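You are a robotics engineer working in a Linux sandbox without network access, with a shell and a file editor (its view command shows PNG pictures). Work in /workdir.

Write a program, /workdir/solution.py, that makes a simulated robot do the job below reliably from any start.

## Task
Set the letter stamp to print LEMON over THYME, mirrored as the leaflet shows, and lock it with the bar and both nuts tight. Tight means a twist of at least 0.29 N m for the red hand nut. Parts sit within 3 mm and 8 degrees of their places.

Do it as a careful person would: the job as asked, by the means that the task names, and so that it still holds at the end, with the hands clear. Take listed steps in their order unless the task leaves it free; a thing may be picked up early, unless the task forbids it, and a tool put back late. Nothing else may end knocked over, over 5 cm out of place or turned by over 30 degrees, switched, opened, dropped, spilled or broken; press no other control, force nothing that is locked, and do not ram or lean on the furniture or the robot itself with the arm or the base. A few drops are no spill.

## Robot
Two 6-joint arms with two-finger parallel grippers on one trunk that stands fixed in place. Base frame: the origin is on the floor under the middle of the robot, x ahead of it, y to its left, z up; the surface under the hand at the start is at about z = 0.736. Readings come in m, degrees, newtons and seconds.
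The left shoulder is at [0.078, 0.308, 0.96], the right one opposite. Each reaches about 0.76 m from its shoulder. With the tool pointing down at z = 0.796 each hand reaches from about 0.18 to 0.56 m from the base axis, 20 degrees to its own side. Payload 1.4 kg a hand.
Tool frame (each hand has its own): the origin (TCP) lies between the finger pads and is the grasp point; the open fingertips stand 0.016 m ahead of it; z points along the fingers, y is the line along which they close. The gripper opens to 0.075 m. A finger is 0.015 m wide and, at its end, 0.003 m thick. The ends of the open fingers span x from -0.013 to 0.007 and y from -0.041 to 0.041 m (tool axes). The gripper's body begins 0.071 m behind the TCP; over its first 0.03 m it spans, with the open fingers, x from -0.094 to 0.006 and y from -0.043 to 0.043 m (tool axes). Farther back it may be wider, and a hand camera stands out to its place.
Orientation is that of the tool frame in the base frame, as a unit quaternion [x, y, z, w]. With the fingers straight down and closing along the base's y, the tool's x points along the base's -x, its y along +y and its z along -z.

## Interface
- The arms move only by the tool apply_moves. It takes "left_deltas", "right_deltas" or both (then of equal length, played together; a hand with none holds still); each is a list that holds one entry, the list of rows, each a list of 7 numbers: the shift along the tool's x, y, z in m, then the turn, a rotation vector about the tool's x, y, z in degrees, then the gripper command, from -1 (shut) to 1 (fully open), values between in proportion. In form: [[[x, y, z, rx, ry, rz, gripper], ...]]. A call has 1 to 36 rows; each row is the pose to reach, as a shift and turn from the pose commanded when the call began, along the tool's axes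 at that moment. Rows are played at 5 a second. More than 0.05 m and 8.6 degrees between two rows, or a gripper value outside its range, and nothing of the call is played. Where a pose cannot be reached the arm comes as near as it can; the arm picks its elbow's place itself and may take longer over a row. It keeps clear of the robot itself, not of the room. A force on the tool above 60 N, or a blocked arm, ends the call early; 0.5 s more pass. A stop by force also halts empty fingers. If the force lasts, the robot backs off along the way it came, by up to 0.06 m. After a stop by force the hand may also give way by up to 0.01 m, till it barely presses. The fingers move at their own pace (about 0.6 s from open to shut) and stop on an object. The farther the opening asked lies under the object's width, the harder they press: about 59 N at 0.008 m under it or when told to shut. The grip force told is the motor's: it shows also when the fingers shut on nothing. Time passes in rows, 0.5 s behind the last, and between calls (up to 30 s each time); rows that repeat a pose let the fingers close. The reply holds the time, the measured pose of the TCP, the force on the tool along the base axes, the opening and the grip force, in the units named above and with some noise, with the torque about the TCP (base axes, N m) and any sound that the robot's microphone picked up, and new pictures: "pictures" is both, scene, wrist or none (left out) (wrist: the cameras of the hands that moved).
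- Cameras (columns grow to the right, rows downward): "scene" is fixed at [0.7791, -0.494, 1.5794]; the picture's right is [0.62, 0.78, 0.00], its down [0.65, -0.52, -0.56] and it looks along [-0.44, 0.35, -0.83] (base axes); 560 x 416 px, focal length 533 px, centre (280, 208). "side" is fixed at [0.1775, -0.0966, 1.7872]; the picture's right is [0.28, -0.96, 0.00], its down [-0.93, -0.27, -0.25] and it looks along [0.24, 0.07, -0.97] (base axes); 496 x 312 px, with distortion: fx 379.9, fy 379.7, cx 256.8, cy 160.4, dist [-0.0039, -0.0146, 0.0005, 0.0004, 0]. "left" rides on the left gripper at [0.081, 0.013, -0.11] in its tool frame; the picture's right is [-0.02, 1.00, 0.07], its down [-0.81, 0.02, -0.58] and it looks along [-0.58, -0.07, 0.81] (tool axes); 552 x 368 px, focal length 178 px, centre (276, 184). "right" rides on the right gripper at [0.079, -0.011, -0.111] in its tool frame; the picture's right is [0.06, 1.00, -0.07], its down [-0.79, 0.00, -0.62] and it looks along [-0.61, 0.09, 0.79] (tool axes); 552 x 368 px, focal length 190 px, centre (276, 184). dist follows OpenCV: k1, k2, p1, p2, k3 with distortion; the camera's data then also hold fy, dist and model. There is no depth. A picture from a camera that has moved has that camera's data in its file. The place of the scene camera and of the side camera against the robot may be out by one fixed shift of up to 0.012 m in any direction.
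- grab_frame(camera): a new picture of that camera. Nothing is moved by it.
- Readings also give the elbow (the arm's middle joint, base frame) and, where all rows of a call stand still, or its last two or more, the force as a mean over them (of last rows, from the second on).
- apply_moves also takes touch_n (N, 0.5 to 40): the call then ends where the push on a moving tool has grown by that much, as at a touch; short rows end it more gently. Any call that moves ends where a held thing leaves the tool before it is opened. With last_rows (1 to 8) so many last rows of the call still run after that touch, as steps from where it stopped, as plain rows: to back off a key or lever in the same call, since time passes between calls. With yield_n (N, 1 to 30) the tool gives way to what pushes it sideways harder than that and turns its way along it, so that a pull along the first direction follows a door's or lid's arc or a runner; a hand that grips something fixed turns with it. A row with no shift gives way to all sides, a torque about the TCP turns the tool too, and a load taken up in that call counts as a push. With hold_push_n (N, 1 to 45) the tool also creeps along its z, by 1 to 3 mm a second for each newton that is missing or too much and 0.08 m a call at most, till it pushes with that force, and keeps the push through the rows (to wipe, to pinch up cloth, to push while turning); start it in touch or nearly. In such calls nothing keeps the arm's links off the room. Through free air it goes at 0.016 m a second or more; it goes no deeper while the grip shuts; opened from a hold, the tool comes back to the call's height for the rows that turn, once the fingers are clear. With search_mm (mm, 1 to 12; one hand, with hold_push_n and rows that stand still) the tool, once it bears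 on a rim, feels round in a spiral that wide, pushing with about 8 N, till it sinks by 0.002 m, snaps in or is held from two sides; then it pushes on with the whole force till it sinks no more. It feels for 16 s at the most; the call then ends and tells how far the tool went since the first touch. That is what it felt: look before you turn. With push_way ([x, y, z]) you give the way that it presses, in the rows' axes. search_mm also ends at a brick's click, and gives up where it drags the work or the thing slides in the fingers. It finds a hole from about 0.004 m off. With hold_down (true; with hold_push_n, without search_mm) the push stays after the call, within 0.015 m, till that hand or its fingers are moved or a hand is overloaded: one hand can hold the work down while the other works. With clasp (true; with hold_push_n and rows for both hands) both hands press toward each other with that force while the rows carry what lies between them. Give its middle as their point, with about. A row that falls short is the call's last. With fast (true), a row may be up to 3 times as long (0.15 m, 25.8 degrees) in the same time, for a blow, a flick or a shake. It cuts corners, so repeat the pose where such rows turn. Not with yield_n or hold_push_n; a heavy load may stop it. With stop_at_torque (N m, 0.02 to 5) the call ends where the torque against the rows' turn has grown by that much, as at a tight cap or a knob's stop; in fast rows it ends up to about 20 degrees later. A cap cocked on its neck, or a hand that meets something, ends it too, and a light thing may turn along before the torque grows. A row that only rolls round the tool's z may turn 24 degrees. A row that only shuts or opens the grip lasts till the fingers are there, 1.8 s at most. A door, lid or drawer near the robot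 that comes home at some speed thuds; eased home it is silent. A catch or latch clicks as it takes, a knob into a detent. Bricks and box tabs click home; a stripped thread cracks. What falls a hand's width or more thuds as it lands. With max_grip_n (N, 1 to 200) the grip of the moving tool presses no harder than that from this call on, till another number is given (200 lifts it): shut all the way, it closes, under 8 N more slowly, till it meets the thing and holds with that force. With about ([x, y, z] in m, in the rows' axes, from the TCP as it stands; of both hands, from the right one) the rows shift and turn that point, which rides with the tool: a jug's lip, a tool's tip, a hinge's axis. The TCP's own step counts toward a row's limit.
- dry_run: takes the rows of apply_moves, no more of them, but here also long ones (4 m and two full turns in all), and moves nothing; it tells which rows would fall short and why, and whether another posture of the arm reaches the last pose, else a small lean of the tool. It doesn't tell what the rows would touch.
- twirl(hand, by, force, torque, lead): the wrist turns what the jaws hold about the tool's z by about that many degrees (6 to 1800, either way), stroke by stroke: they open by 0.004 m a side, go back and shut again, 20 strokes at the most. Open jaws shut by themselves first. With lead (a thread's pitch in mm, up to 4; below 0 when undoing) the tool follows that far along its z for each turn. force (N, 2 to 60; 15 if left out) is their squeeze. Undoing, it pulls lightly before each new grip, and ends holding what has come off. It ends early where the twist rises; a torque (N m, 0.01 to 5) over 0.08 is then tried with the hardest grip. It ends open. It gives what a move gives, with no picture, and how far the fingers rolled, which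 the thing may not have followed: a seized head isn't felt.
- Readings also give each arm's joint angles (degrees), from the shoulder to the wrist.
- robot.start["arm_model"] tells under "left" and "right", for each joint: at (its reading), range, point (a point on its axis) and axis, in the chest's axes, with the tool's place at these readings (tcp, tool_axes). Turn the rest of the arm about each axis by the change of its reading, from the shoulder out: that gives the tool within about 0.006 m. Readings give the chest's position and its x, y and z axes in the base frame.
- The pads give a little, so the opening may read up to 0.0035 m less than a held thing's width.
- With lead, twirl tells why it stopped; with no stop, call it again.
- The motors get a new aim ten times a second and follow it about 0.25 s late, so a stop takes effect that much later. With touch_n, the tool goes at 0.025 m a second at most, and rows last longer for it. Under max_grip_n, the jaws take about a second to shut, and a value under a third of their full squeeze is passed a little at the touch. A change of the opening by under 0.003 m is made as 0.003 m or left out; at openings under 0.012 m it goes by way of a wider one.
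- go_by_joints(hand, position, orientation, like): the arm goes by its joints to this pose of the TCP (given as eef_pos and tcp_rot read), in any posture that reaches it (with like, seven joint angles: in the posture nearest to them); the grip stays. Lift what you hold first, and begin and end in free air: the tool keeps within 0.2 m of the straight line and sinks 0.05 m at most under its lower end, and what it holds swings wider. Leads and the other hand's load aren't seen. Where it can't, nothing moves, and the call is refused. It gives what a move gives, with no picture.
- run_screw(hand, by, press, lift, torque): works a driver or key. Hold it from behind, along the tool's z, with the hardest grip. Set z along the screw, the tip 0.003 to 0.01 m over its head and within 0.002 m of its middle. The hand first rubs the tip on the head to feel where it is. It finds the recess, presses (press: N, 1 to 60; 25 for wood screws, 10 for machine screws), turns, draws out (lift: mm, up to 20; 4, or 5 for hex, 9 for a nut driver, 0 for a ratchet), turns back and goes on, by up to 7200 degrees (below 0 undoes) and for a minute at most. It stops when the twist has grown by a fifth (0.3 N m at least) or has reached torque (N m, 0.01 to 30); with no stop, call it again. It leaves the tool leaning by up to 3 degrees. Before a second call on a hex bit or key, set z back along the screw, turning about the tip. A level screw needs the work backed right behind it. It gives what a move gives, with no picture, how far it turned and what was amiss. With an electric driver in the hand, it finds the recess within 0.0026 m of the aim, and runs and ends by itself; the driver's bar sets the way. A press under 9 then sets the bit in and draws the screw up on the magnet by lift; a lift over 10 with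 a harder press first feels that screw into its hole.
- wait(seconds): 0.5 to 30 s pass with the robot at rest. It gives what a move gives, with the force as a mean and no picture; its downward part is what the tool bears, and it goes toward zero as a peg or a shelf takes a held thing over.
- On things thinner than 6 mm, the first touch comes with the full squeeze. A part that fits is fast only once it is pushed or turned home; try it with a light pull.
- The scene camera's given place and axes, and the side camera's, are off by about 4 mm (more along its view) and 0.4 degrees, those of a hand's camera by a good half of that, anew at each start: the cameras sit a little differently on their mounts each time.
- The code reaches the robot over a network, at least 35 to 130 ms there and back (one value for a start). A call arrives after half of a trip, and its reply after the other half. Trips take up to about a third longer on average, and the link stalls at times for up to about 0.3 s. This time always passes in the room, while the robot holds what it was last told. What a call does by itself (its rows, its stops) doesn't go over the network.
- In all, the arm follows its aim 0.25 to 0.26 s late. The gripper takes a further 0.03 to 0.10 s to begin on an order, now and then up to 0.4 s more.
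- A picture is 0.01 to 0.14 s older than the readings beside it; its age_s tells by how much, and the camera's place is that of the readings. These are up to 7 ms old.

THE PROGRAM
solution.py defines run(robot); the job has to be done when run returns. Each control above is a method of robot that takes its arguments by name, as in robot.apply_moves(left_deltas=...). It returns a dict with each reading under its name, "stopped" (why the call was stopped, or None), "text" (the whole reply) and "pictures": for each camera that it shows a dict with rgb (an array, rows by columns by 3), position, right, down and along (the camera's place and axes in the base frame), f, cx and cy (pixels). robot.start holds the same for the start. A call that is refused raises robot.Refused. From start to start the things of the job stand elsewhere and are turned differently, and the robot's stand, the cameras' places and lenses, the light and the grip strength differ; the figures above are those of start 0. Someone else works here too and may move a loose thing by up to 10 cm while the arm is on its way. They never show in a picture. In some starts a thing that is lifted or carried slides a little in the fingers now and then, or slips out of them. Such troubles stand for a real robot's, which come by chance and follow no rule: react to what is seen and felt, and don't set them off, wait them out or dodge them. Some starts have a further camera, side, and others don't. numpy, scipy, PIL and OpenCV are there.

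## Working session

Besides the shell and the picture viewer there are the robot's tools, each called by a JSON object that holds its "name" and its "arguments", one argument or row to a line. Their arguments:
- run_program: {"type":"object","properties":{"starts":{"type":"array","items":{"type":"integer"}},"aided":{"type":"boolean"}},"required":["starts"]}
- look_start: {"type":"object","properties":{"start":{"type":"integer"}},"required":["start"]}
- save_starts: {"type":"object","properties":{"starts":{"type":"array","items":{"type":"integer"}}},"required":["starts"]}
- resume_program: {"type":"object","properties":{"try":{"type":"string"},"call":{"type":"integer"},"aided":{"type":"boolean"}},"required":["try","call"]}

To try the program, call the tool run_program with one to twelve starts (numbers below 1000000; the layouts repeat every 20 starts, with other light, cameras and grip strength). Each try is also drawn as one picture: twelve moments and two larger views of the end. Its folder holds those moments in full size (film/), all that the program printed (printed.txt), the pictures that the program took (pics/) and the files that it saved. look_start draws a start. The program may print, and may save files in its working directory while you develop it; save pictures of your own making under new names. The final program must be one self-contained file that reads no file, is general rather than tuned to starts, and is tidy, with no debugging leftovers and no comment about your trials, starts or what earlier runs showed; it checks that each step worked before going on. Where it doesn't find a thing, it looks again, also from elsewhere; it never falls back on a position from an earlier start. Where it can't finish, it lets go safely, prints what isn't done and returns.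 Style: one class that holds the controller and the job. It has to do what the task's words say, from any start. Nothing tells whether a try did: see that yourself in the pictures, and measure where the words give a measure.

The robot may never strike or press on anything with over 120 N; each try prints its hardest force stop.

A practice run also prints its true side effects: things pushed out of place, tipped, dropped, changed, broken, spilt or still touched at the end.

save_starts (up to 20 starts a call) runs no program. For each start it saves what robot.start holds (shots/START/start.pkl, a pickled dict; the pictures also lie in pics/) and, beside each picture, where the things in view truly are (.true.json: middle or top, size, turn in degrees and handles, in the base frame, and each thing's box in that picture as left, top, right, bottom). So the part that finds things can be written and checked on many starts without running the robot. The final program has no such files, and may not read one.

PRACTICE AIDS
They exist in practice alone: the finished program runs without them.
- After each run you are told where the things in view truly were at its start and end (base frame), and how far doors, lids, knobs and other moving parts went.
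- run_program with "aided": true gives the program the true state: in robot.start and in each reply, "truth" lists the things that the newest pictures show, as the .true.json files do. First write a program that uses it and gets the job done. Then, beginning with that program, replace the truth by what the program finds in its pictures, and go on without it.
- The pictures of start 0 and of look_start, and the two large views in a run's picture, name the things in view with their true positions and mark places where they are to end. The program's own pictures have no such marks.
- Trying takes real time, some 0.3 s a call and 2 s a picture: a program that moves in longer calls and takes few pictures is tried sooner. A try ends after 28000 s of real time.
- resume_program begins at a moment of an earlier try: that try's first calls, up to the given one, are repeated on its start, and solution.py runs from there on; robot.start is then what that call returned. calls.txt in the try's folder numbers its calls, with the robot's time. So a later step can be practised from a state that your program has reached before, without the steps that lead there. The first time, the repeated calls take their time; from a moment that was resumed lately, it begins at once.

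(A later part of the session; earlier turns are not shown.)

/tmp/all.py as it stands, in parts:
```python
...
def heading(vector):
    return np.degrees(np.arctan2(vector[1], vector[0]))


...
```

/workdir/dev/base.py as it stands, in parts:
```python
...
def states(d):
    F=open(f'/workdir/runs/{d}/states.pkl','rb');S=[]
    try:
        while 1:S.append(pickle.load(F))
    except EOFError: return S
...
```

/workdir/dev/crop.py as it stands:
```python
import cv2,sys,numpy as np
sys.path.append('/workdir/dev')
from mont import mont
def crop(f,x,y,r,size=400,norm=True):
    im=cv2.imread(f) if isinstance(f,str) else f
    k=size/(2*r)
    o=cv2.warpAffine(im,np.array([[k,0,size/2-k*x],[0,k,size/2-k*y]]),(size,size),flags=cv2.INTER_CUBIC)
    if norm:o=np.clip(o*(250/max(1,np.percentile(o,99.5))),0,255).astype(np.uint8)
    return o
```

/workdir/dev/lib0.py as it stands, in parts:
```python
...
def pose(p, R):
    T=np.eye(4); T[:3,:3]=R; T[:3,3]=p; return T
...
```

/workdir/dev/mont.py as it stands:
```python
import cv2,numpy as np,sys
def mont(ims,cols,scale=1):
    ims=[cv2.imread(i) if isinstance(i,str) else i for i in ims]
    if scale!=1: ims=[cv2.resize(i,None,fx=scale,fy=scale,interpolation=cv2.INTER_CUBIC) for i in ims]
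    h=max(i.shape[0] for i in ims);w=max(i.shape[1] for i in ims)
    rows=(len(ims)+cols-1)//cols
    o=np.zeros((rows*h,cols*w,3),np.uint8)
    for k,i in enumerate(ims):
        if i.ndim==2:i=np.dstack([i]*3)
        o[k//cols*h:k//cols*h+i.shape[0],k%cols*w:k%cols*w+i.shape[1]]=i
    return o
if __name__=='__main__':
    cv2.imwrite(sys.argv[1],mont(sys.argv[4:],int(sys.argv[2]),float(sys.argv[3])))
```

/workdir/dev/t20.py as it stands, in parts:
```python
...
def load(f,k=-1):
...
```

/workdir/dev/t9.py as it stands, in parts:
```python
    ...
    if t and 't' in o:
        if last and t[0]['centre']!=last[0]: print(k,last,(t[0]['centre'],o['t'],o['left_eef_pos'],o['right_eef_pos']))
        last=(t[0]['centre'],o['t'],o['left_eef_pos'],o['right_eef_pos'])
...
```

```bash
cd /workdir; cat dev/mk.sh dev/rec.py dev/rs.py dev/x_ins.py dev/base.py dev/pv.py dev/sn.py dev/par.sh
```

```text
#!/bin/sh
cd /workdir; cat src/p*.py "$@" dev/rec.py > solution.py; python -m py_compile solution.py && wc -l solution.py


# ---- development recorder
import pickle as _pk, traceback as _tb, time as _time, zlib as _zl
_run=run
class _Rec:
    def __init__(s,r): s.r=r;s.start=r.start;s.Refused=r.Refused;s.log=[];s.add('start',{},r.start)
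    def add(s,n,kw,o):
        o=dict(o);o['pictures']={c:dict(p,rgb=_zl.crc32(np.ascontiguousarray(p['rgb']).tobytes())) for c,p in (o.get('pictures') or {}).items()};s.log.append((n,kw,o))
    def __getattr__(s,n):
        def f(**kw):
            o=getattr(s.r,n)(**kw);s.add(n,kw,o);return o
        return f
_notes=[]
def note(*a):
    _notes.append(f"[{len(_R.log)-1} p{sum(bool(l[2]['pictures']) for l in _R.log)-1} {[l[2]['t'] for l in _R.log if 't' in l[2]][-1]:.0f}s] "+' '.join(_fmt(x) for x in a))
def run(robot):
    global _R
    _R=_Rec(robot);t0=_time.process_time()
    try: _run(_R)
    except Exception: _notes.append(_tb.format_exc());print(_notes[-1][-400:])
    finally:
        note('cpu',_time.process_time()-t0)
        _pk.dump(_R.log,open('log.pkl','wb'));open('notes.txt','w').write('\n'.join(_notes)+'\n')
def tname(t):
    n=t['name'];return 'stamp' if 'stamp' in n else 'nut' if 'nut' in n else 'bar' if 'bar' in n else n[7].upper() if 'block' in n else 'mat'
def versus(J,th,back=None):
    c=J.middle_of(th);L=[l[2]['truth'] for l in _R.log if l[2].get('truth') and l[2]['pictures']];T=sum(L[-1:] if th.checked else L,[])
    T=[t for t in T if tname(t)!='mat']
    if not T: return ''
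    t=min(T,key=lambda t:norm(c[:2]-t['centre'][:2]));e=(c-t['centre'])*1000
    if norm(e[:2])>25: return '(FALSE)'
    return '('+('' if tname(t)==th.name else '!'+tname(t)+' ')+f"{e[0]:.0f},{e[1]:.0f},{e[2]:.0f};{wrap(heading(th.pose[:,0])-t['yaw'],SYMMETRY.get(th.name,360)):.0f}"+(f";T{t['tilt']}" if t['tilt'] else '')+')'
_snaps=[]
def snap(m,tag):
    if hasattr(m,'debug'):
        _snaps.append((len(_R.log)-1,f'{tag} {m.name} {m.score:.2f}',m.debug[0].astype(np.float16),m.debug[1].astype(np.float16)));_pk.dump(_snaps[-1],open('snaps.pkl','ab'))
def keep(J):
    note('keep');_pk.dump((len(_R.log)-1,{k:v for k,v in vars(J).items() if k not in('robot','reply','views')}),open('states.pkl','ab'))
    open('notes.txt','w').write('\n'.join(_notes)+'\n')
def restore(J):
    if '_STATE' not in globals(): return False
    import base64;vars(J).update(_pk.loads(_zl.decompress(base64.b64decode(_STATE))));return True
def seated(J,seat):
    T=[l[2]['truth'] for l in _R.log if l[2].get('truth')][-1:];T=sum(T,[]);S=[t for t in T if tname(t)=='stamp']
    if not S: return ''
    s=S[0];y=heading(J.stamp.pose[:,0]);P=shift(*s['centre'][:2],s['foot_top_z'][0])@turn(2,y+wrap(s['yaw']-y,180))@shift(*np.multiply(seat[1:],s['size'][0]/180))
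    C=[(apply(inv(P),t['centre'])*1000-[0,0,J.size_of(seat[0])[2]*500],wrap(t['yaw']-heading(P[:,0])),t['tilt']) for t in T if tname(t)==seat[0]]
    if not C: return 'unseen'
    e,y,t=min(C,key=lambda c:norm(c[0]));return f'true {e.round(1).tolist()} yaw {y:.0f} tilt {t}'
def _fmt(x,n=2):
    if isinstance(x,(float,np.floating)): return f'{round(float(x),n):g}'
    if isinstance(x,(list,tuple,np.ndarray)) and np.ndim(np.array(x,object)): return '['+' '.join(_fmt(y,1 if isinstance(y,(float,np.floating)) and abs(y)>1 else 2) for y in x)+']'
    return str(x)
# rs.py run call [extra files]: builds solution.py with the state kept at that call
import sys,pickle,zlib,base64,os
F=open(f'/workdir/runs/{sys.argv[1]}/states.pkl','rb');S=[]
try:
    while 1:S.append(pickle.load(F))
except EOFError:pass
print([c for c,s in S]);s=[s for c,s in S if c==int(sys.argv[2])][-1]
open('/tmp/state.py','w').write('\n_STATE='+repr(base64.b64encode(zlib.compress(pickle.dumps(s))))+'\n')
os.system('sh /workdir/dev/mk.sh /tmp/state.py '+' '.join(sys.argv[3:]))


def _spy(J,hand,seat,tag):
    J.robot.grab_frame(camera=hand);a=J.arms[hand]
    note('   SPY',tag,'est',J.load_offset(hand,seat)/VECTOR_UNIT,'lag',((a.aim-J.read_pose(hand))[:3,3]@J.stamp.pose[:3,:3])*1000,J.reply[hand+'_ft_force'],seated(J,seat))
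def _ins(self, hand, seat, side):
    length, width, _ = self.size_of("?")
    corner = np.array([-length / 2, side * width / 2, 0])
    def tilted(across, along, height, share=1.0):
        place = corner + np.multiply([across, -side * along, POCKET_DEPTH * self.scale + height], MM)
        return shift(*place) @ turn(0, -side * 8 * share) @ turn(1, -12 * share) @ shift(*-corner)
    self.line_up(hand, seat, [tilted(0, 0, 20,0)]);_spy(self,hand,seat,'upright20')
    self.check_load(hand)
    self.line_up(hand, seat, [tilted(0, 0, 4,0)]);_spy(self,hand,seat,'upright4')
    self.check_load(hand)
    self.line_up(hand, seat, [tilted(1.7, 2.5, 4)]);_spy(self,hand,seat,'tilt4')
    self.require_stamp(hand);_spy(self,hand,seat,'tilt4 relook')
    pocket, grip = self.seat_pose(seat), inv(self.arms[hand].load.held)
    for step in [(1.7, 2.5, -4), (1.7, 2.5, -7),(-5, -5, -7), (-5, -5, -7, 0.0), (-5,-5,-12,0),(0, 0, -12, 0.0),(0,0,-20,0),(0,0,-10,0)]:
        self.glide(hand, pocket @ tilted(*step) @ grip, speed=0.02);_spy(self,hand,seat,step)
    raise RuntimeError('stop')
StampSetter.insert_block=_ins
import os;os.environ['OMP_NUM_THREADS']='1';os.environ['OPENBLAS_NUM_THREADS']='1'
import glob,pickle,sys,time
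_s=''.join(open(_f).read() for _f in sorted(glob.glob('/workdir/src/p*.py')));open('/tmp/all.py','w').write(_s);exec(compile(_s,'/tmp/all.py','exec'))
sys.path.append('/workdir/dev')
from mont import mont
from crop import crop
cv2.setNumThreads(1)
np.set_printoptions(precision=2,suppress=True,linewidth=200)
def meas(o,h):
    T=shift(*o[h+'_eef_pos']);T[:3,:3]=Rotation.from_quat(o[h+'_tcp_rot']).as_matrix();return T
def show(l,size=None,m=None):
    im=(255*(l/(m or np.percentile(l,99.5))).clip(0,1)**(1/2.2)).astype(np.uint8)[...,::-1]
    if size: k=size/max(im.shape);im=cv2.resize(im,None,fx=k,fy=k,interpolation=cv2.INTER_CUBIC)
    return np.ascontiguousarray(im)
def tname(t):
    n=t['name'];return 'stamp' if 'stamp' in n else 'nut' if 'nut' in n else 'bar' if 'bar' in n else n[7].upper() if 'block' in n else 'mat'
def label(im,s): cv2.putText(im,s,(2,12),0,.42,(255,0,0),1);return im
class End(BaseException): pass
class Replay:
    class Refused(Exception): pass
    def __init__(s,d,stop=None):
        s.d=d if '/' in d else '/workdir/runs/'+d;s.log=pickle.load(open(s.d+'/log.pkl','rb'))[:stop];s.k=0;s.np=-1;s.N=sorted({int(os.path.basename(f).split('_')[0]) for f in glob.glob(s.d+'/pics/*.png')});s.start=s.next('start',{})
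    def next(s,n,kw):
        if s.k>=len(s.log): raise End('log ended')
        m,k,o=s.log[s.k]
        if m!=n or set(k)!=set(kw) or k.get('camera')!=kw.get('camera'): raise End(f'diverged at {s.k}: {m} {list(k)} vs {n} {list(kw)}')
        s.k+=1;o=dict(o)
        if o['pictures']:
            s.np+=1;o['pictures']={c:dict(p,rgb=cv2.imread(f'{s.d}/pics/{s.N[s.np]:03d}_{c}.png')[...,::-1]) for c,p in o['pictures'].items()}
        return o
    def __getattr__(s,n): return lambda **kw:s.next(n,kw)
QUIET=False
def note(*a):
    if not QUIET: print(*[np.round(x,2).tolist() if isinstance(x,(float,np.ndarray,np.floating)) else x for x in a])
def versus(*a): return ''
def keep(*a): pass
def snap(*a): pass
def restore(*a): return False
def seated(*a): return ''
def states(d):
    F=open(f'/workdir/runs/{d}/states.pkl','rb');S=[]
    try:
        while 1:S.append(pickle.load(F))
    except EOFError: return S
def at(d,call):
    """controller with the last state kept before that call, whose next robot call is number `call`"""
    J=StampSetter.__new__(StampSetter);vars(J).update([s for c,s in states(d) if c<call][-1]);R=J.robot=Replay(d)
    R.k=call;R.np=sum(bool(l[2]['pictures']) for l in R.log[:call])-1;J.reply=[l[2] for l in R.log[:call] if l[0]!='grab_frame'][-1];return J
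# pv.py run mode n...   pictures by their number p..; mode f=full, c=crop round the fingers
import sys,glob,os;sys.path.append('/workdir/dev')
from crop import *
d='/workdir/runs/'+sys.argv[1];F=sorted(glob.glob(d+'/pics/*.png'),key=lambda f:int(os.path.basename(f).split('_')[0]));N=sorted({int(os.path.basename(f).split('_')[0]) for f in F});ims=[]
for n in sys.argv[3:]:
    f=[f for f in F if int(os.path.basename(f).split('_')[0])==N[int(n)]][0]
    im=cv2.imread(f) if sys.argv[2]=='f' else crop(f,276,165,{'c':55,'m':100}[sys.argv[2]],330)
    cv2.putText(im,n,(2,14),0,.5,(255,0,0),1);ims.append(im)
cv2.imwrite('/workdir/dev/a.png',mont(ims,min(len(ims),2 if sys.argv[2]=='f' else 4)))
exec(open('/workdir/dev/base.py').read())
F=open(f'/workdir/runs/{sys.argv[1]}/snaps.pkl','rb');S=[];ims=[]
try:
    while 1:S.append(pickle.load(F))
except EOFError:pass
for c,t,a,b in [s for s in S if int(sys.argv[2])<=s[0]<=int(sys.argv[3]) and ''.join(sys.argv[4:]) in s[1]][:16]:
    a=a.astype(np.float32);m=np.percentile(a,99.5);ims+=[label(show(a,160,m),str(c)),label(show(b.astype(np.float32),160,m),t)]
cv2.imwrite('/workdir/dev/a.png',mont(ims,8))
#!/bin/sh
# par.sh script args... : one process per arg, two at a time
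s=$1; shift; cd /workdir; printf '%s\n' "$@" | xargs -P2 -I{} sh -c "python $s {} > dev/o_{}.txt 2>&1"; for a in "$@"; do cat dev/o_$a.txt; rm dev/o_$a.txt; done
```

```bash
cd /workdir && cut -c1-260 runs/016_start0/notes.txt | head -150; cat runs/017_start0/notes.txt | cut -c1-220 | head -60
```

```text
[2 p2 0s] keep
[8 p6 4s] spot 2.74
[65 p34 72s] calib 18 732.33 92.59
[65 p34 72s] calib 105 739.06 92.32
[65 p34 72s] calib 99 738.84 92.34
[65 p34 72s] front edge -0.02 0.2 31.440000534057617 3.75
[65 p34 72s] things stamp:2.87(-7,6,-5;2) Y:1.72(-13,10,3;2) E:1.63(-10,5,3;0) A:1.61(-12,7,0;1) bar:1.43(-9,2,5;1) M:1.39(-8,7,5;1) E:1.05(-6,3,2;1) T:0.95(-10,6,1;-0) M:0.88(-5,7,7;0) O:0.72(-8,7,2;2) L:0.71(-10,4,3;-1) nut:0.69(-6,3,0;1) H:0.65(-12,6,1;-0) 
[65 p34 72s] errors [0.72, -0.14, 0.41, 2.74, -0.47, 0.88, 0.75, -0.98, -0.34, 0.08, 0.12, 0.5, 0.53, 0.1, -0.1, -0.08] [0.64, -0.14, -0.43, 2.13, -0.4, -0.3, 0.54, -0.82, -1.1, -0.01, -2.29, 0.98, -0.98, -0.16, -0.01, 0.04]
[65 p34 72s] keep
[65 p34 72s] berth 7.65 work [3.94] [0.37, -0.13] -20.0 from [0.44, -0.16] 14.54 right 41 ['T']
[65 p34 72s] plan T right cost 4.31 take 0.0 grip 28 slack 0 tilt 2.61 [0.28, -0.46]
[67 p35 105s]   locate T 0.02 [('L', np.float64(0.58))]
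[67 p35 105s]   at (FALSE)
[67 p35 105s] SETBACK a part was not as expected
[67 p35 105s] keep
[67 p35 105s] berth 7.32 work [3.6] [0.37, -0.13] -20.0 from [0.44, -0.16] 14.54 right 41 ['L']
[67 p35 105s] plan L right cost 28.97 take 24.19 grip 13 slack 20 tilt 39.11 [0.42, -0.34]
[69 p36 116s]   locate L 0.02 []
[69 p36 116s]   locate L 0.13 [('L', np.float64(0.57)), ('?', np.float64(0.69))]
[69 p36 116s]   at (FALSE)
[69 p36 116s] SETBACK a part was not as expected
[69 p36 116s] keep
[69 p36 116s] berth 7.65 work [3.94] [0.37, -0.13] -20.0 from [0.44, -0.16] 14.54 right 41 ['?']
[69 p36 116s] plan ? right cost 366.09 take 356.36 grip 37 slack 0 tilt 8.73 [0.46, -0.31]
[71 p37 127s]   locate ? 0.02 []
[71 p37 127s]   locate ? 0.13 []
[73 p38 130s]   locate ? 0.02 []
[73 p38 130s]   locate ? 0.13 []
[73 p38 130s] SETBACK a part was not in its place
[73 p38 130s] keep
[73 p38 130s] berth 4.85 work [3.94] [0.37, -0.13] -20.0 from [0.44, -0.16] 14.54 right 41 []
[75 p39 140s]   stamp [np.float64(0.8)] 0.99 [-0.36, -1.41, -0.74, -0.18, -1.52, -0.55]
[76 p39 142s]   settle [0.47, 0.01, 0.12] dq [0.08, 0.16, 3.74, -6.0, 1.01, 0.1] res [-0.03, -0.24, 0.33, -0.49, 0.0, -0.01]
[77 p40 142s]   stamp [np.float64(0.81)] 0.97 [-1.87, 0.44, -1.09, 0.01, 0.32, -0.03]
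[78 p40 144s]   settle [0.11, -0.74, 0.34] dq [0.06, 3.16, 2.09, -5.4, -0.09, 0.12] res [-0.13, -0.31, 0.39, -0.39, -0.03, -0.08]
[79 p40 145s]   grip 4.4 4.62 58.9
[81 p40 152s]   touch -1.12 [3.0, 2.9, 12.9]
[87 p41 158s]   stamp [np.float64(0.8)] 0.98 [0.68, 2.16, 0.76, 0.08, 0.17, 0.27]
[87 p41 158s] keep
[87 p41 158s] plan L right cost 2.83 take 2.55 grip 10 slack 10 tilt 7.96 direct
[89 p42 161s]   locate L 0.02 [('L', np.float64(0.69))]
[89 p42 161s]   at (-11,7,-1;1)
[90 p42 162s]   settle [0.74, -0.55, -0.05] dq [-0.38, 2.2, 5.62, -10.6, -2.14, -0.7] res [-0.14, -0.23, 0.4, -0.52, -0.02, -0.09]
[91 p43 162s]   locate L 0.02 [('L', np.float64(0.6))]
[91 p43 162s]   at (-11,3,1;6)
[92 p43 164s]   settle [0.83, 0.56, 0.87] dq [-0.52, 3.86, 0.01, -1.89, -1.17, -6.09] res [0.04, -0.15, 0.02, -0.13, 0.13, -0.11]
[93 p43 165s]   grip 14.0 14.59 58.8
[95 p44 167s]   load [np.float64(0.94)] [-4.59, 0.08, 0.1, -0.04, -6.3, -0.04]
[97 p45 170s]   load [np.float64(0.88)] [-1.43, 0.16, 1.83, 0.02, 2.51, -0.44]
[98 p46 170s]   stamp [np.float64(0.85)] 0.94 [0.38, -0.26, 0.68, 0.27, 0.1, 0.26]
[99 p46 172s]   settle [0.01, -1.7, -0.69] dq [8.18, -3.2, 8.26, -7.61, 16.64, 6.93] res [0.02, -0.3, 0.7, -0.66, 0.53, -0.02]
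[100 p47 172s]   stamp [np.float64(0.81)] 0.95 [0.1, -0.49, 0.51, -0.26, -0.14, -0.05]
[101 p47 174s]   settle [0.36, -0.68, -0.69] dq [-0.21, 1.67, 1.46, -3.37, 0.78, -0.23] res [0.02, -0.15, 0.45, -0.57, 0.32, 0.14]
[102 p48 174s]   stamp [np.float64(0.79)] 0.93 [0.8, -1.54, -0.36, -0.02, 0.04, -0.12]
[103 p48 176s]   settle [0.45, -0.39, -0.36] dq [-0.43, 0.82, 1.0, -2.18, 0.28, -0.21] res [-0.1, -0.1, 0.26, -0.37, -0.02, 0.14]
[104 p48 177s]   insert [1.43, -1.67, 6.19, -8.16, -11.85, 0.88] [-5.7, -3.4, 3.8]
[105 p48 179s]   insert [-3.71, 2.38, 5.86, -8.6, -12.2, 0.84] [-1.4, -1.9, 1.8]
[106 p48 182s]   insert [-3.52, 1.29, 1.44, 0.24, 0.95, 0.15] [-0.8, 0.2, 15.4]
[112 p49 188s]   stamp [np.float64(0.81)] 0.99 [-1.67, 2.44, 0.22, 0.16, 0.35, 0.21]
[112 p49 188s] FITTED ('L', 33.0, 17.0, 24.0) true [9.2, -2.3, 7.7] yaw -64 tilt 90
[112 p49 188s] keep
[112 p49 188s] plan E right cost 0.31 take 0.03 grip 10 slack 0 tilt 10.69 direct
[114 p50 191s]   locate E 0.02 [('E', np.float64(0.62))]
[114 p50 191s]   at (-9,4,1;5)
[115 p50 193s]   settle [-0.5, -0.02, 0.06] dq [-0.03, 0.42, 7.29, -9.2, 0.39, -4.92] res [0.03, -0.46, 0.88, -0.76, -0.04, -0.29]
[116 p51 193s]   locate E 0.02 [('E', np.float64(0.78))]
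[116 p51 193s]   at (-8,3,-1;1)
[117 p51 195s]   settle [0.59, 0.28, 0.48] dq [-1.06, 5.03, -3.38, 1.24, -2.07, 3.21] res [0.01, -0.03, -0.06, -0.02, 0.1, 0.17]
[118 p51 196s]   grip 14.0 14.59 59.1
[120 p52 198s]   load [np.float64(0.83)] [-0.95, 0.21, -1.05, 0.16, -1.9, 0.2]
[122 p53 200s]   load [np.float64(0.9)] [-0.78, 0.14, 1.24, 0.31, 1.38, -1.21]
[123 p54 200s]   stamp [np.float64(0.74)] 0.91 [0.18, -0.49, 0.4, 0.28, -0.24, -0.03]
[124 p54 202s]   settle [1.17, -1.46, -1.34] dq [8.01, -2.31, 6.45, -6.61, 15.28, 6.0] res [0.05, 0.12, 0.25, -0.47, 0.74, 0.03]
[125 p55 202s]   stamp [np.float64(0.77)] 0.93 [0.52, 0.12, 0.13, -0.05, -0.04, 0.05]
[126 p55 204s]   settle [-0.21, -0.15, -0.09] dq [-0.32, 2.18, 1.09, -3.56, 0.75, -0.42] res [0.09, 0.09, -0.1, 0.2, 0.23, 0.19]
[127 p56 204s]   stamp [np.float64(0.78)] 0.92 [0.12, -1.88, -0.79, -0.23, 0.09, -0.04]
[128 p56 205s]   settle [0.64, -0.33, 0.08] dq [-0.26, 1.23, 0.39, -1.34, 0.25, -0.15] res [-0.04, 0.09, -0.14, 0.05, 0.1, -0.2]
[129 p56 207s]   insert [1.37, -2.34, 5.95, -8.0, -11.81, 0.68] [-0.3, 0.2, 2.2]
[130 p56 208s]   insert [-1.87, 0.84, 5.84, -8.89, -12.95, 0.69] [-3.9, -5.0, 3.6]
[131 p56 211s]   insert [-2.82, 0.49, 1.1, -0.06, 0.59, 0.34] [-1.6, -1.4, 15.1]
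[137 p57 218s]   stamp [np.float64(0.65)] 0.99 [-1.02, 2.63, -0.12, 0.11, -0.27, 0.23]
[137 p57 218s] FITTED ('E', 16.5, 17.0, 24.0) true [-4.3, -2.2, 7.7] yaw -1 tilt 0
[137 p57 218s] keep
[137 p57 218s] plan M right cost 4.31 take 0.0 grip 47 slack 0 tilt 0.69 [0.42, -0.32]
[139 p58 221s]   locate M 0.02 [('M', np.float64(0.78))]
[139 p58 221s]   at (-10,6,5;1)
[140 p58 223s]   settle [0.07, 0.26, -0.47] dq [0.35, -0.01, 6.58, -6.77, 0.68, 0.48] res [0.08, -0.1, 0.26, -0.28, 0.2, 0.22]
[141 p59 223s]   locate M 0.02 [('M', np.float64(0.8))]
[141 p59 223s]   at (-12,7,7;2)
[142 p59 224s]   settle [-0.15, 0.32, -1.29] dq [0.4, 0.98, 3.6, -5.03, 0.2, -0.51] res [-0.03, 0.09, 0.15, -0.28, -0.22, -0.12]
[143 p59 225s]   grip 13.6 14.59 58.6
[145 p60 227s]   load [np.float64(0.77)] [-1.68, -0.13, 2.17, 0.36, 0.95, -0.46]
[147 p61 230s]   load [np.float64(0.83)] [-1.82, -0.21, 2.76, -0.42, 0.64, 0.29]
[148 p61 232s]   settle [0.63, -0.38, 0.32] dq [0.87, 6.95, 4.24, -11.5, 0.81, 1.09] res [-0.05, 0.09, -0.24, 0.16, -0.01, -0.07]
[149 p61 234s]   touch -2.2 [-2.6, -0.4, 9.3]
[155 p62 239s]   locate M 0.02 []
[155 p62 239s]   locate M 0.13 []
[157 p63 242s]   locate M 0.02 [('M', np.float64(0.66))]
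[157 p63 242s]   at (-7,4,2;2)
[157 p63 242s] keep
[157 p63 242s] plan M right cost 0.31 take 0.03 grip 10 slack 0 tilt 9.64 direct
[159 p64 246s]   locate M 0.02 [('M', np.float64(0.78))]
[159 p64 246s]   at (-5,10,-1;179)
[159 p64 246s] SETBACK a part was not as expected
[159 p64 246s] keep
[159 p64 246s] plan M right cost 0.31 take 0.03 grip 10 slack 0 tilt 10.02 direct
[161 p65 250s]   locate M 0.02 []
[161 p65 250s]   locate M 0.13 [('T', np.float64(0.5))]
[161 p65 250s]   at (FALSE)
[161 p65 250s] SETBACK a part was not as expected
[161 p65 250s] keep
[161 p65 250s] plan M right cost 0.32 take 0.04 grip 10 slack 0 tilt 11.19 direct
[163 p66 254s]   locate M 0.02 [('M', np.float64(0.75))]
[163 p66 254s]   at (-5,4,2;0)
[164 p66 256s]   settle [1.0, -0.14, -0.15] dq [-0.23, 5.94, -2.47, -0.42, 0.62, -0.57] res [0.06, 0.25, -0.44, 0.18, 0.12, -0.06]
[165 p67 256s]   locate M 0.02 [('M', np.float64(0.78))]
[165 p67 256s]   at (-6,4,1;179)
[165 p67 256s] SETBACK a part was not as expected
[166 p67 258s] keep
[166 p67 258s] plan M right cost 0.31 take 0.03 grip 10 slack 0 tilt 9.99 direct
[168 p68 261s]   locate M 0.02 [('M', np.float64(0.65))]
[168 p68 261s]   at (-4,10,-0;4)
[168 p68 261s] SETBACK a part was not as expected
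[168 p68 261s] keep
[168 p68 261s] plan M right cost 0.3 take 0.02 grip 10 slack 0 tilt 8.65 direct
[170 p69 265s]   locate M 0.02 [('M', np.float64(0.78))]
[170 p69 265s]   at (-7,3,-0;1)
[171 p69 267s]   settle [0.66, 0.13, 0.88] dq [-0.0, -0.13, 9.06, -10.34, 2.73, 4.02] res [0.04, -0.32, 0.38, -0.46, -0.01, -0.06]
[172 p70 267s]   locate M 0.02 [('M', np.float64(0.83))]
[172 p70 267s]   at (-5,5,3;3)
[173 p70 269s]   settle [-0.69, 0.96, -0.85] dq [0.24, 0.12, 4.75, -7.2, -0.25, -1.86] res [0.09, -0.34, 0.86, -0.75, -0.0, 0.03]
[174 p70 270s]   grip 13.6 14.59 59.3
[176 p71 272s]   load [np.float64(0.84)] [0.54, -0.51, -0.25, 0.13, -2.33, -0.15]
[178 p72 275s]   load [np.float64(0.75)] [0.36, -0.08, -0.56, 0.57, -0.81, -0.54]
[179 p73 275s]   stamp [np.float64(0.54)] 0.88 [0.34, 0.33, 0.22, -0.61, 0.27, -0.06]
[180 p73 277s]   settle [1.61, -0.59, -0.27] dq [7.39, 0.2, 2.93, -3.49, 13.62, 5.31] res [-0.0, 0.04, 0.05, -0.31, 0.49, 0.13]
[181 p74 277s]   stamp [np.float64(0.39)] 0.9 [-0.65, -0.29, -0.34, 0.36, 0.06, 0.12]
[185 p76 281s]   stamp [np.float64(0.73)] 0.9 [-0.08, 1.09, 0.62, 1.65, -0.95, 0.11]
[185 p76 281s] SETBACK the stamp was not in its place
Traceback (most recent call last):
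  File "solution.py", line 1423, in persist
    if step(*arguments):
       ~~~~^^^^^^^^^^^^
  File "solution.py", line 1397, in fit_part
    if self.lay_bar(hand, seat) if seat[0] == "bar" else self.insert_block(hand, seat, side):
                                                         ~~~~~~~~~~~~~~~~~^^^^^^^^^^^^^^^^^^
  File "solution.py", line 1355, in insert_block
    self.line_up(hand, seat, [tilted(-3, 2.5, 28), tilted(0, 2.5, 12), tilted(1.7, 2.5, 4)])
    ~~~~~~~~~~~~^^^^^^^^^^^^^^^^^^^^^^^^^^^^^^^^^^^^^^^^^^^^^^^^^^^^^^^^^^^^^^^^^^^^^^^^^^^^
  File "solution.py", line 1339, in line_up
[2 p2 158s] keep
[2 p2 158s] berth -0.09 work [3.9] [0.37 -0.13] -19.94 from [0.37 -0.13] -19.94 None 0 []
[2 p2 158s] keep
[2 p2 158s] plan L right cost 2.83 take 2.55 grip 10 slack 10 tilt 7.96 direct
[4 p3 168s]   locate L 0.02 [[L 0.54]]
[4 p3 168s]   at (-11,8,-2;3)
[5 p3 170s]   settle [0.38 -0.54 -0.09] dq [-0.36 2.3 5.9 -11.1 -2.7 -2.9] res [-0.13 -0.31 0.54 -0.62 -0.12 -0.22]
[6 p4 170s]   locate L 0.02 [[L 0.73]]
[6 p4 170s]   at (-10,2,4;5)
[7 p4 171s]   settle [0.05 -0.87 -0.09] dq [-1 2.5 1.2 -2.8 -1.4 -3.8] res [-0.06 -0.18 0.35 -0.29 0.06 -0.17]
[8 p4 172s]   grip 14 14.59 58.5
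[10 p5 174s]   load [0.81] [-2.8 0.08 1.2 -0.06 -4.2 -0.19]
[12 p6 177s]   load [0.79] [-0.82 0.18 1.3 0.06 0.52 -0.17]
[13 p7 177s]   stamp [0.84] 0.94 [0.64 -0.98 0.65 -0.02 0.12 0.35]
[14 p7 179s]   settle [-0.11 -0.42 -0.17] dq [0.09 1.4 3.1 -4.7 0.74 0.76] res [-0.03 -0.22 0.4 -0.41 0.02 -0.16]
[15 p8 179s]    SPY upright20 est [-0.15 0.34 27.5 -0.13 0.18 -0.13] lag [1.8 -0.07 -2.3] [-1.6 -0.3 1.6] true [-1.6, 0.7, 29.5] yaw -1 tilt 4
[16 p9 179s]   load [0.77] [1.4 0.02 -1.8 -0.12 0.05 -0.17]
[17 p10 179s]   stamp [0.84] 0.92 [-1.4 0.11 -0.31 0.05 0.23 -0.2]
[18 p10 181s]   settle [0.44 -1.2 -0.23] dq [-0.14 1.7 1.7 -3.5 -0.05 0.12] res [-0.07 0.11 -0.14 0.14 0.22 -0.27]
[19 p10 182s]   settle [0.2 0.18 0.24] dq [-0.07 0.11 -0.14 0.14 0.22 -0.27] res [0.02 -0.11 0.11 -0.18 0.02 -0.07]
[20 p11 182s]    SPY upright4 est [-0.21 -0.29 11.1 -0.1 0.13 -0.09] lag [-0.68 -3.3 -1.8] [-3.7 -1.2 1.8] true [-1.6, 0.7, 10.5] yaw -1 tilt 4
[21 p12 182s]   load [0.75] [-1.7 0.47 2.8 -0.36 2.5 0.51]
[22 p13 182s]   stamp [0.73] 0.89 [1 -0.66 -0.18 -0.24 0.05 0.08]
[23 p13 184s]   settle [0.68 -1.9 -0.33] dq [8 -3.3 5 -4 17 4.9] res [0.06 -0.04 0.26 -0.27 0.82 -0.03]
[24 p13 186s]   settle [-0.81 -0.93 -0.87] dq [0.06 -0.04 0.26 -0.27 0.82 -0.03] res [0.04 0.14 0.02 0.15 0.19 -0.08]
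[25 p13 187s]   settle [1.5 0.16 0.93] dq [0.04 0.14 0.02 0.15 0.19 -0.08] res [-0.04 -0.23 0.16 -0.42 0.14 0.06]
[26 p14 187s]    SPY tilt4 est [-0.02 -3 13.2 -8.3 -11.6 1] lag [0.66 -2.7 -0.64] [-2.8 -2.7 1.7] true [-5.0, -1.6, 13.5] yaw 1 tilt 13
[27 p15 187s]   stamp [0.67] 0.92 [-0.71 0.79 0.59 0.24 -0.32 0.22]
[28 p16 187s]    SPY tilt4 relook est [0.93 -3.8 12.4 -8.5 -11.2 0.84] lag [0.65 -2.7 -0.64] [-2.8 -2.7 1.7] true [-5.0, -1.6, 14.5] yaw 1 tilt 13
[30 p17 189s]    SPY [1.7 2.5 -4] est [1.8 -4.6 8 -8.6 -12.1 0.81] lag [1.5 2.5 -3.3] [2.7 2.2 8.2] true [-5.0, -1.6, 9.5] yaw 2 tilt 14
[32 p18 190s]    SPY [1.7 2.5 -7] est [0.92 -4.3 6.9 -8.8 -12 1.2] lag [0.42 2.9 -5.6] [-3.6 -2.6 11.8] true [-5.0, -1.6, 9.5] yaw 2 tilt 14
[34 p19 192s]    SPY [-5 -5 -7] est [-1.2 -0.44 7.7 -9.5 -12.9 1.4] lag [-4 7.3 -6.3] [-4.4 -5.7 10.5] true [-5.1, -1.2, 10.5] yaw 1 tilt 15
[36 p20 194s]    SPY [-5 -5 -7 0] est [-2.2 -0.38 4.1 -1.2 -0.67 0.21] lag [-5.1 3.2 -5.5] [-3.6 -3.8 14.5] true [-2.8, -4.6, 7.5] yaw -1 tilt 2
[38 p21 196s]    SPY [-5 -5 -12 0] est [-3.3 0.5 3 -1.1 -0.42 0.34] lag [-1.8 6.3 -9.3] [1.8 -3.5 20.6] true [-2.8, -4.6, 7.5] yaw -1 tilt 2
[40 p22 198s]    SPY [0 0 -12 0] est [-1 -1.4 3.1 -0.28 0.43 0.27] lag [0.64 2.4 -9.4] [-1.5 -1 20.3] true [-1.8, -4.2, 7.5] yaw 0 tilt 2
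[42 p23 200s]    SPY [0 0 -20 0] est [-2.2 -2.7 -0.52 -0.77 0.57 0.24] lag [3.5 2.5 -13.9] [-1.9 -1 27.9] true [-1.8, -4.2, 7.5] yaw 0 tilt 2
[44 p24 201s]    SPY [0 0 -10 0] est [-1.2 -0.14 3.7 -0.14 0.23 0.29] lag [1.4 2.6 -6.6] [2.8 0.4 15.1] true [-2.2, -3.3, 7.5] yaw 0 tilt 2
Traceback (most recent call last):
  File "solution.py", line 1485, in run
    try: _run(_R)
         ~~~~^^^^
  File "solution.py", line 1441, in run
    StampSetter(robot).work()
    ~~~~~~~~~~~~~~~~~~~~~~~^^
  File "solution.py", line 1436, in work
    self.persist(self.fit_part, seat)
    ~~~~~~~~~~~~^^^^^^^^^^^^^^^^^^^^^
  File "solution.py", line 1423, in persist
    if step(*arguments):
       ~~~~^^^^^^^^^^^^
  File "solution.py", line 1397, in fit_part
    if self.lay_bar(hand, seat) if seat[0] == "bar" else self.insert_block(hand, seat, side):
                                                         ~~~~~~~~~~~~~~~~~^^^^^^^^^^^^^^^^^^
  File "solution.py", line 1464, in _ins
    raise RuntimeError('stop')
RuntimeError: stop

[44 p24 201s] cpu 9.41
```

```bash
cd /workdir && python dev/pv.py 016_start0 f 35 42 44 46 && python - <<'E'
exec(open('/workdir/dev/base.py').read())
L=pickle.load(open('runs/016_start0/log.pkl','rb'))
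for k in (65,66,67):
    n,kw,o=L[k];print(k,n,list(kw),o.get('right_eef_pos'),o.get('right_joint angles'),o.get('stopped'),o['text'][:200].replace('\n','|'))
S=states('016_start0');s=S[1][1]
for t in s['things']:
    if t.trust: print(t.name,t.pose[:3,3],heading(t.pose[:,0]))
print(L[67][2]['truth'][:3])
E
```

```text
65 grab_frame ['camera'] None None None taken
66 apply_moves ['right_deltas', 'fast'] [0.3744, -0.2424, 0.8243] [2.0, 17.1, 0.0, 122.8, 37.3, 89.1, 94.1] None t: 105.3|left_eef_pos: [0.2788, 0.3013, 0.9409]|left_tcp_rot: [0.004, 1.0, 0.001, -0.004]|left_ft_force: [5.2, -1.3, 0.0]|left_torque: [0.02, 0.04, -0.05]|left_opening: 0.0752|left_grasp_force: 0.0|le
67 grab_frame ['camera'] None None None taken
stamp [ 0.44 -0.16  0.74] -165.45543483050886
Y [0.54 0.12 0.74] -42.22804713710696
E [0.44 0.01 0.74] -37.89676995379175
A [0.4  0.14 0.74] -94.01676282407372
bar [ 0.26 -0.1   0.74] 94.67737267799251
M [ 0.46 -0.07  0.74] 162.35546838945731
E [ 0.33 -0.33  0.74] 88.55988525375537
T [ 0.4  -0.03  0.74] -160.3205636576942
M [ 0.5  -0.43  0.74] -113.91549954953051
O [ 0.51 -0.02  0.74] -68.36451277701563
L [ 0.32 -0.05  0.74] 62.43998746935121
nut [ 0.27 -0.26  0.74] 25.85943454873698
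H [0.32 0.02 0.74] 143.87528499994107
N [0.41 0.27 0.74] -46.473166867652964
T [ 0.37 -0.24  0.74] 177.9027329974672
L [ 0.61 -0.24  0.74] 10.814028928755327
[{'name': 'letter stamp block', 'centre': [0.448, -0.168, 0.759], 'size': [0.167, 0.074, 0.045], 'yaw': 13.0, 'tilt': 0, 'foot_top_z': [0.736, 0.782]}, {'name': 'letter l block', 'centre': [0.328, -0.05, 0.752], 'size': [0.013, 0.022, 0.031], 'yaw': 63.0, 'tilt': 0, 'foot_top_z': [0.736, 0.767]}, {'name': 'letter e block', 'centre': [0.446, 0.005, 0.752], 'size': [0.013, 0.022, 0.031], 'yaw': -38.0, 'tilt': 0, 'foot_top_z': [0.736, 0.767]}]
```

View /workdir/dev/a.png

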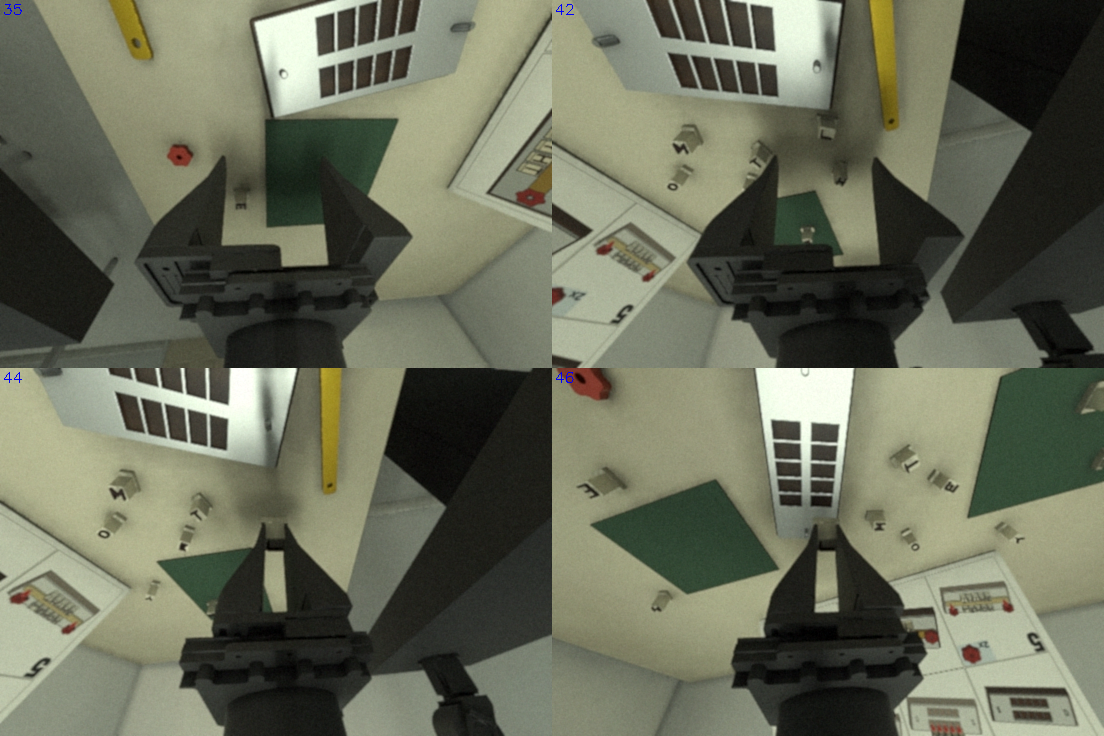

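```bash
cd /workdir && python dev/pv.py 016_start0 c 43 44 45 46 53 54 72 61 && cp dev/a.png dev/b.png && python dev/sn.py 016_start0 0 200 load && python - <<'E'
import cv2,numpy as np
a=cv2.imread('/workdir/dev/a.png');b=cv2.imread('/workdir/dev/b.png')
w=max(a.shape[1],b.shape[1]);p=lambda i:np.pad(i,((0,0),(0,w-i.shape[1]),(0,0)))
cv2.imwrite('/workdir/dev/a.png',np.vstack([p(b),p(a)]))
E
```

```text
(no output)
```

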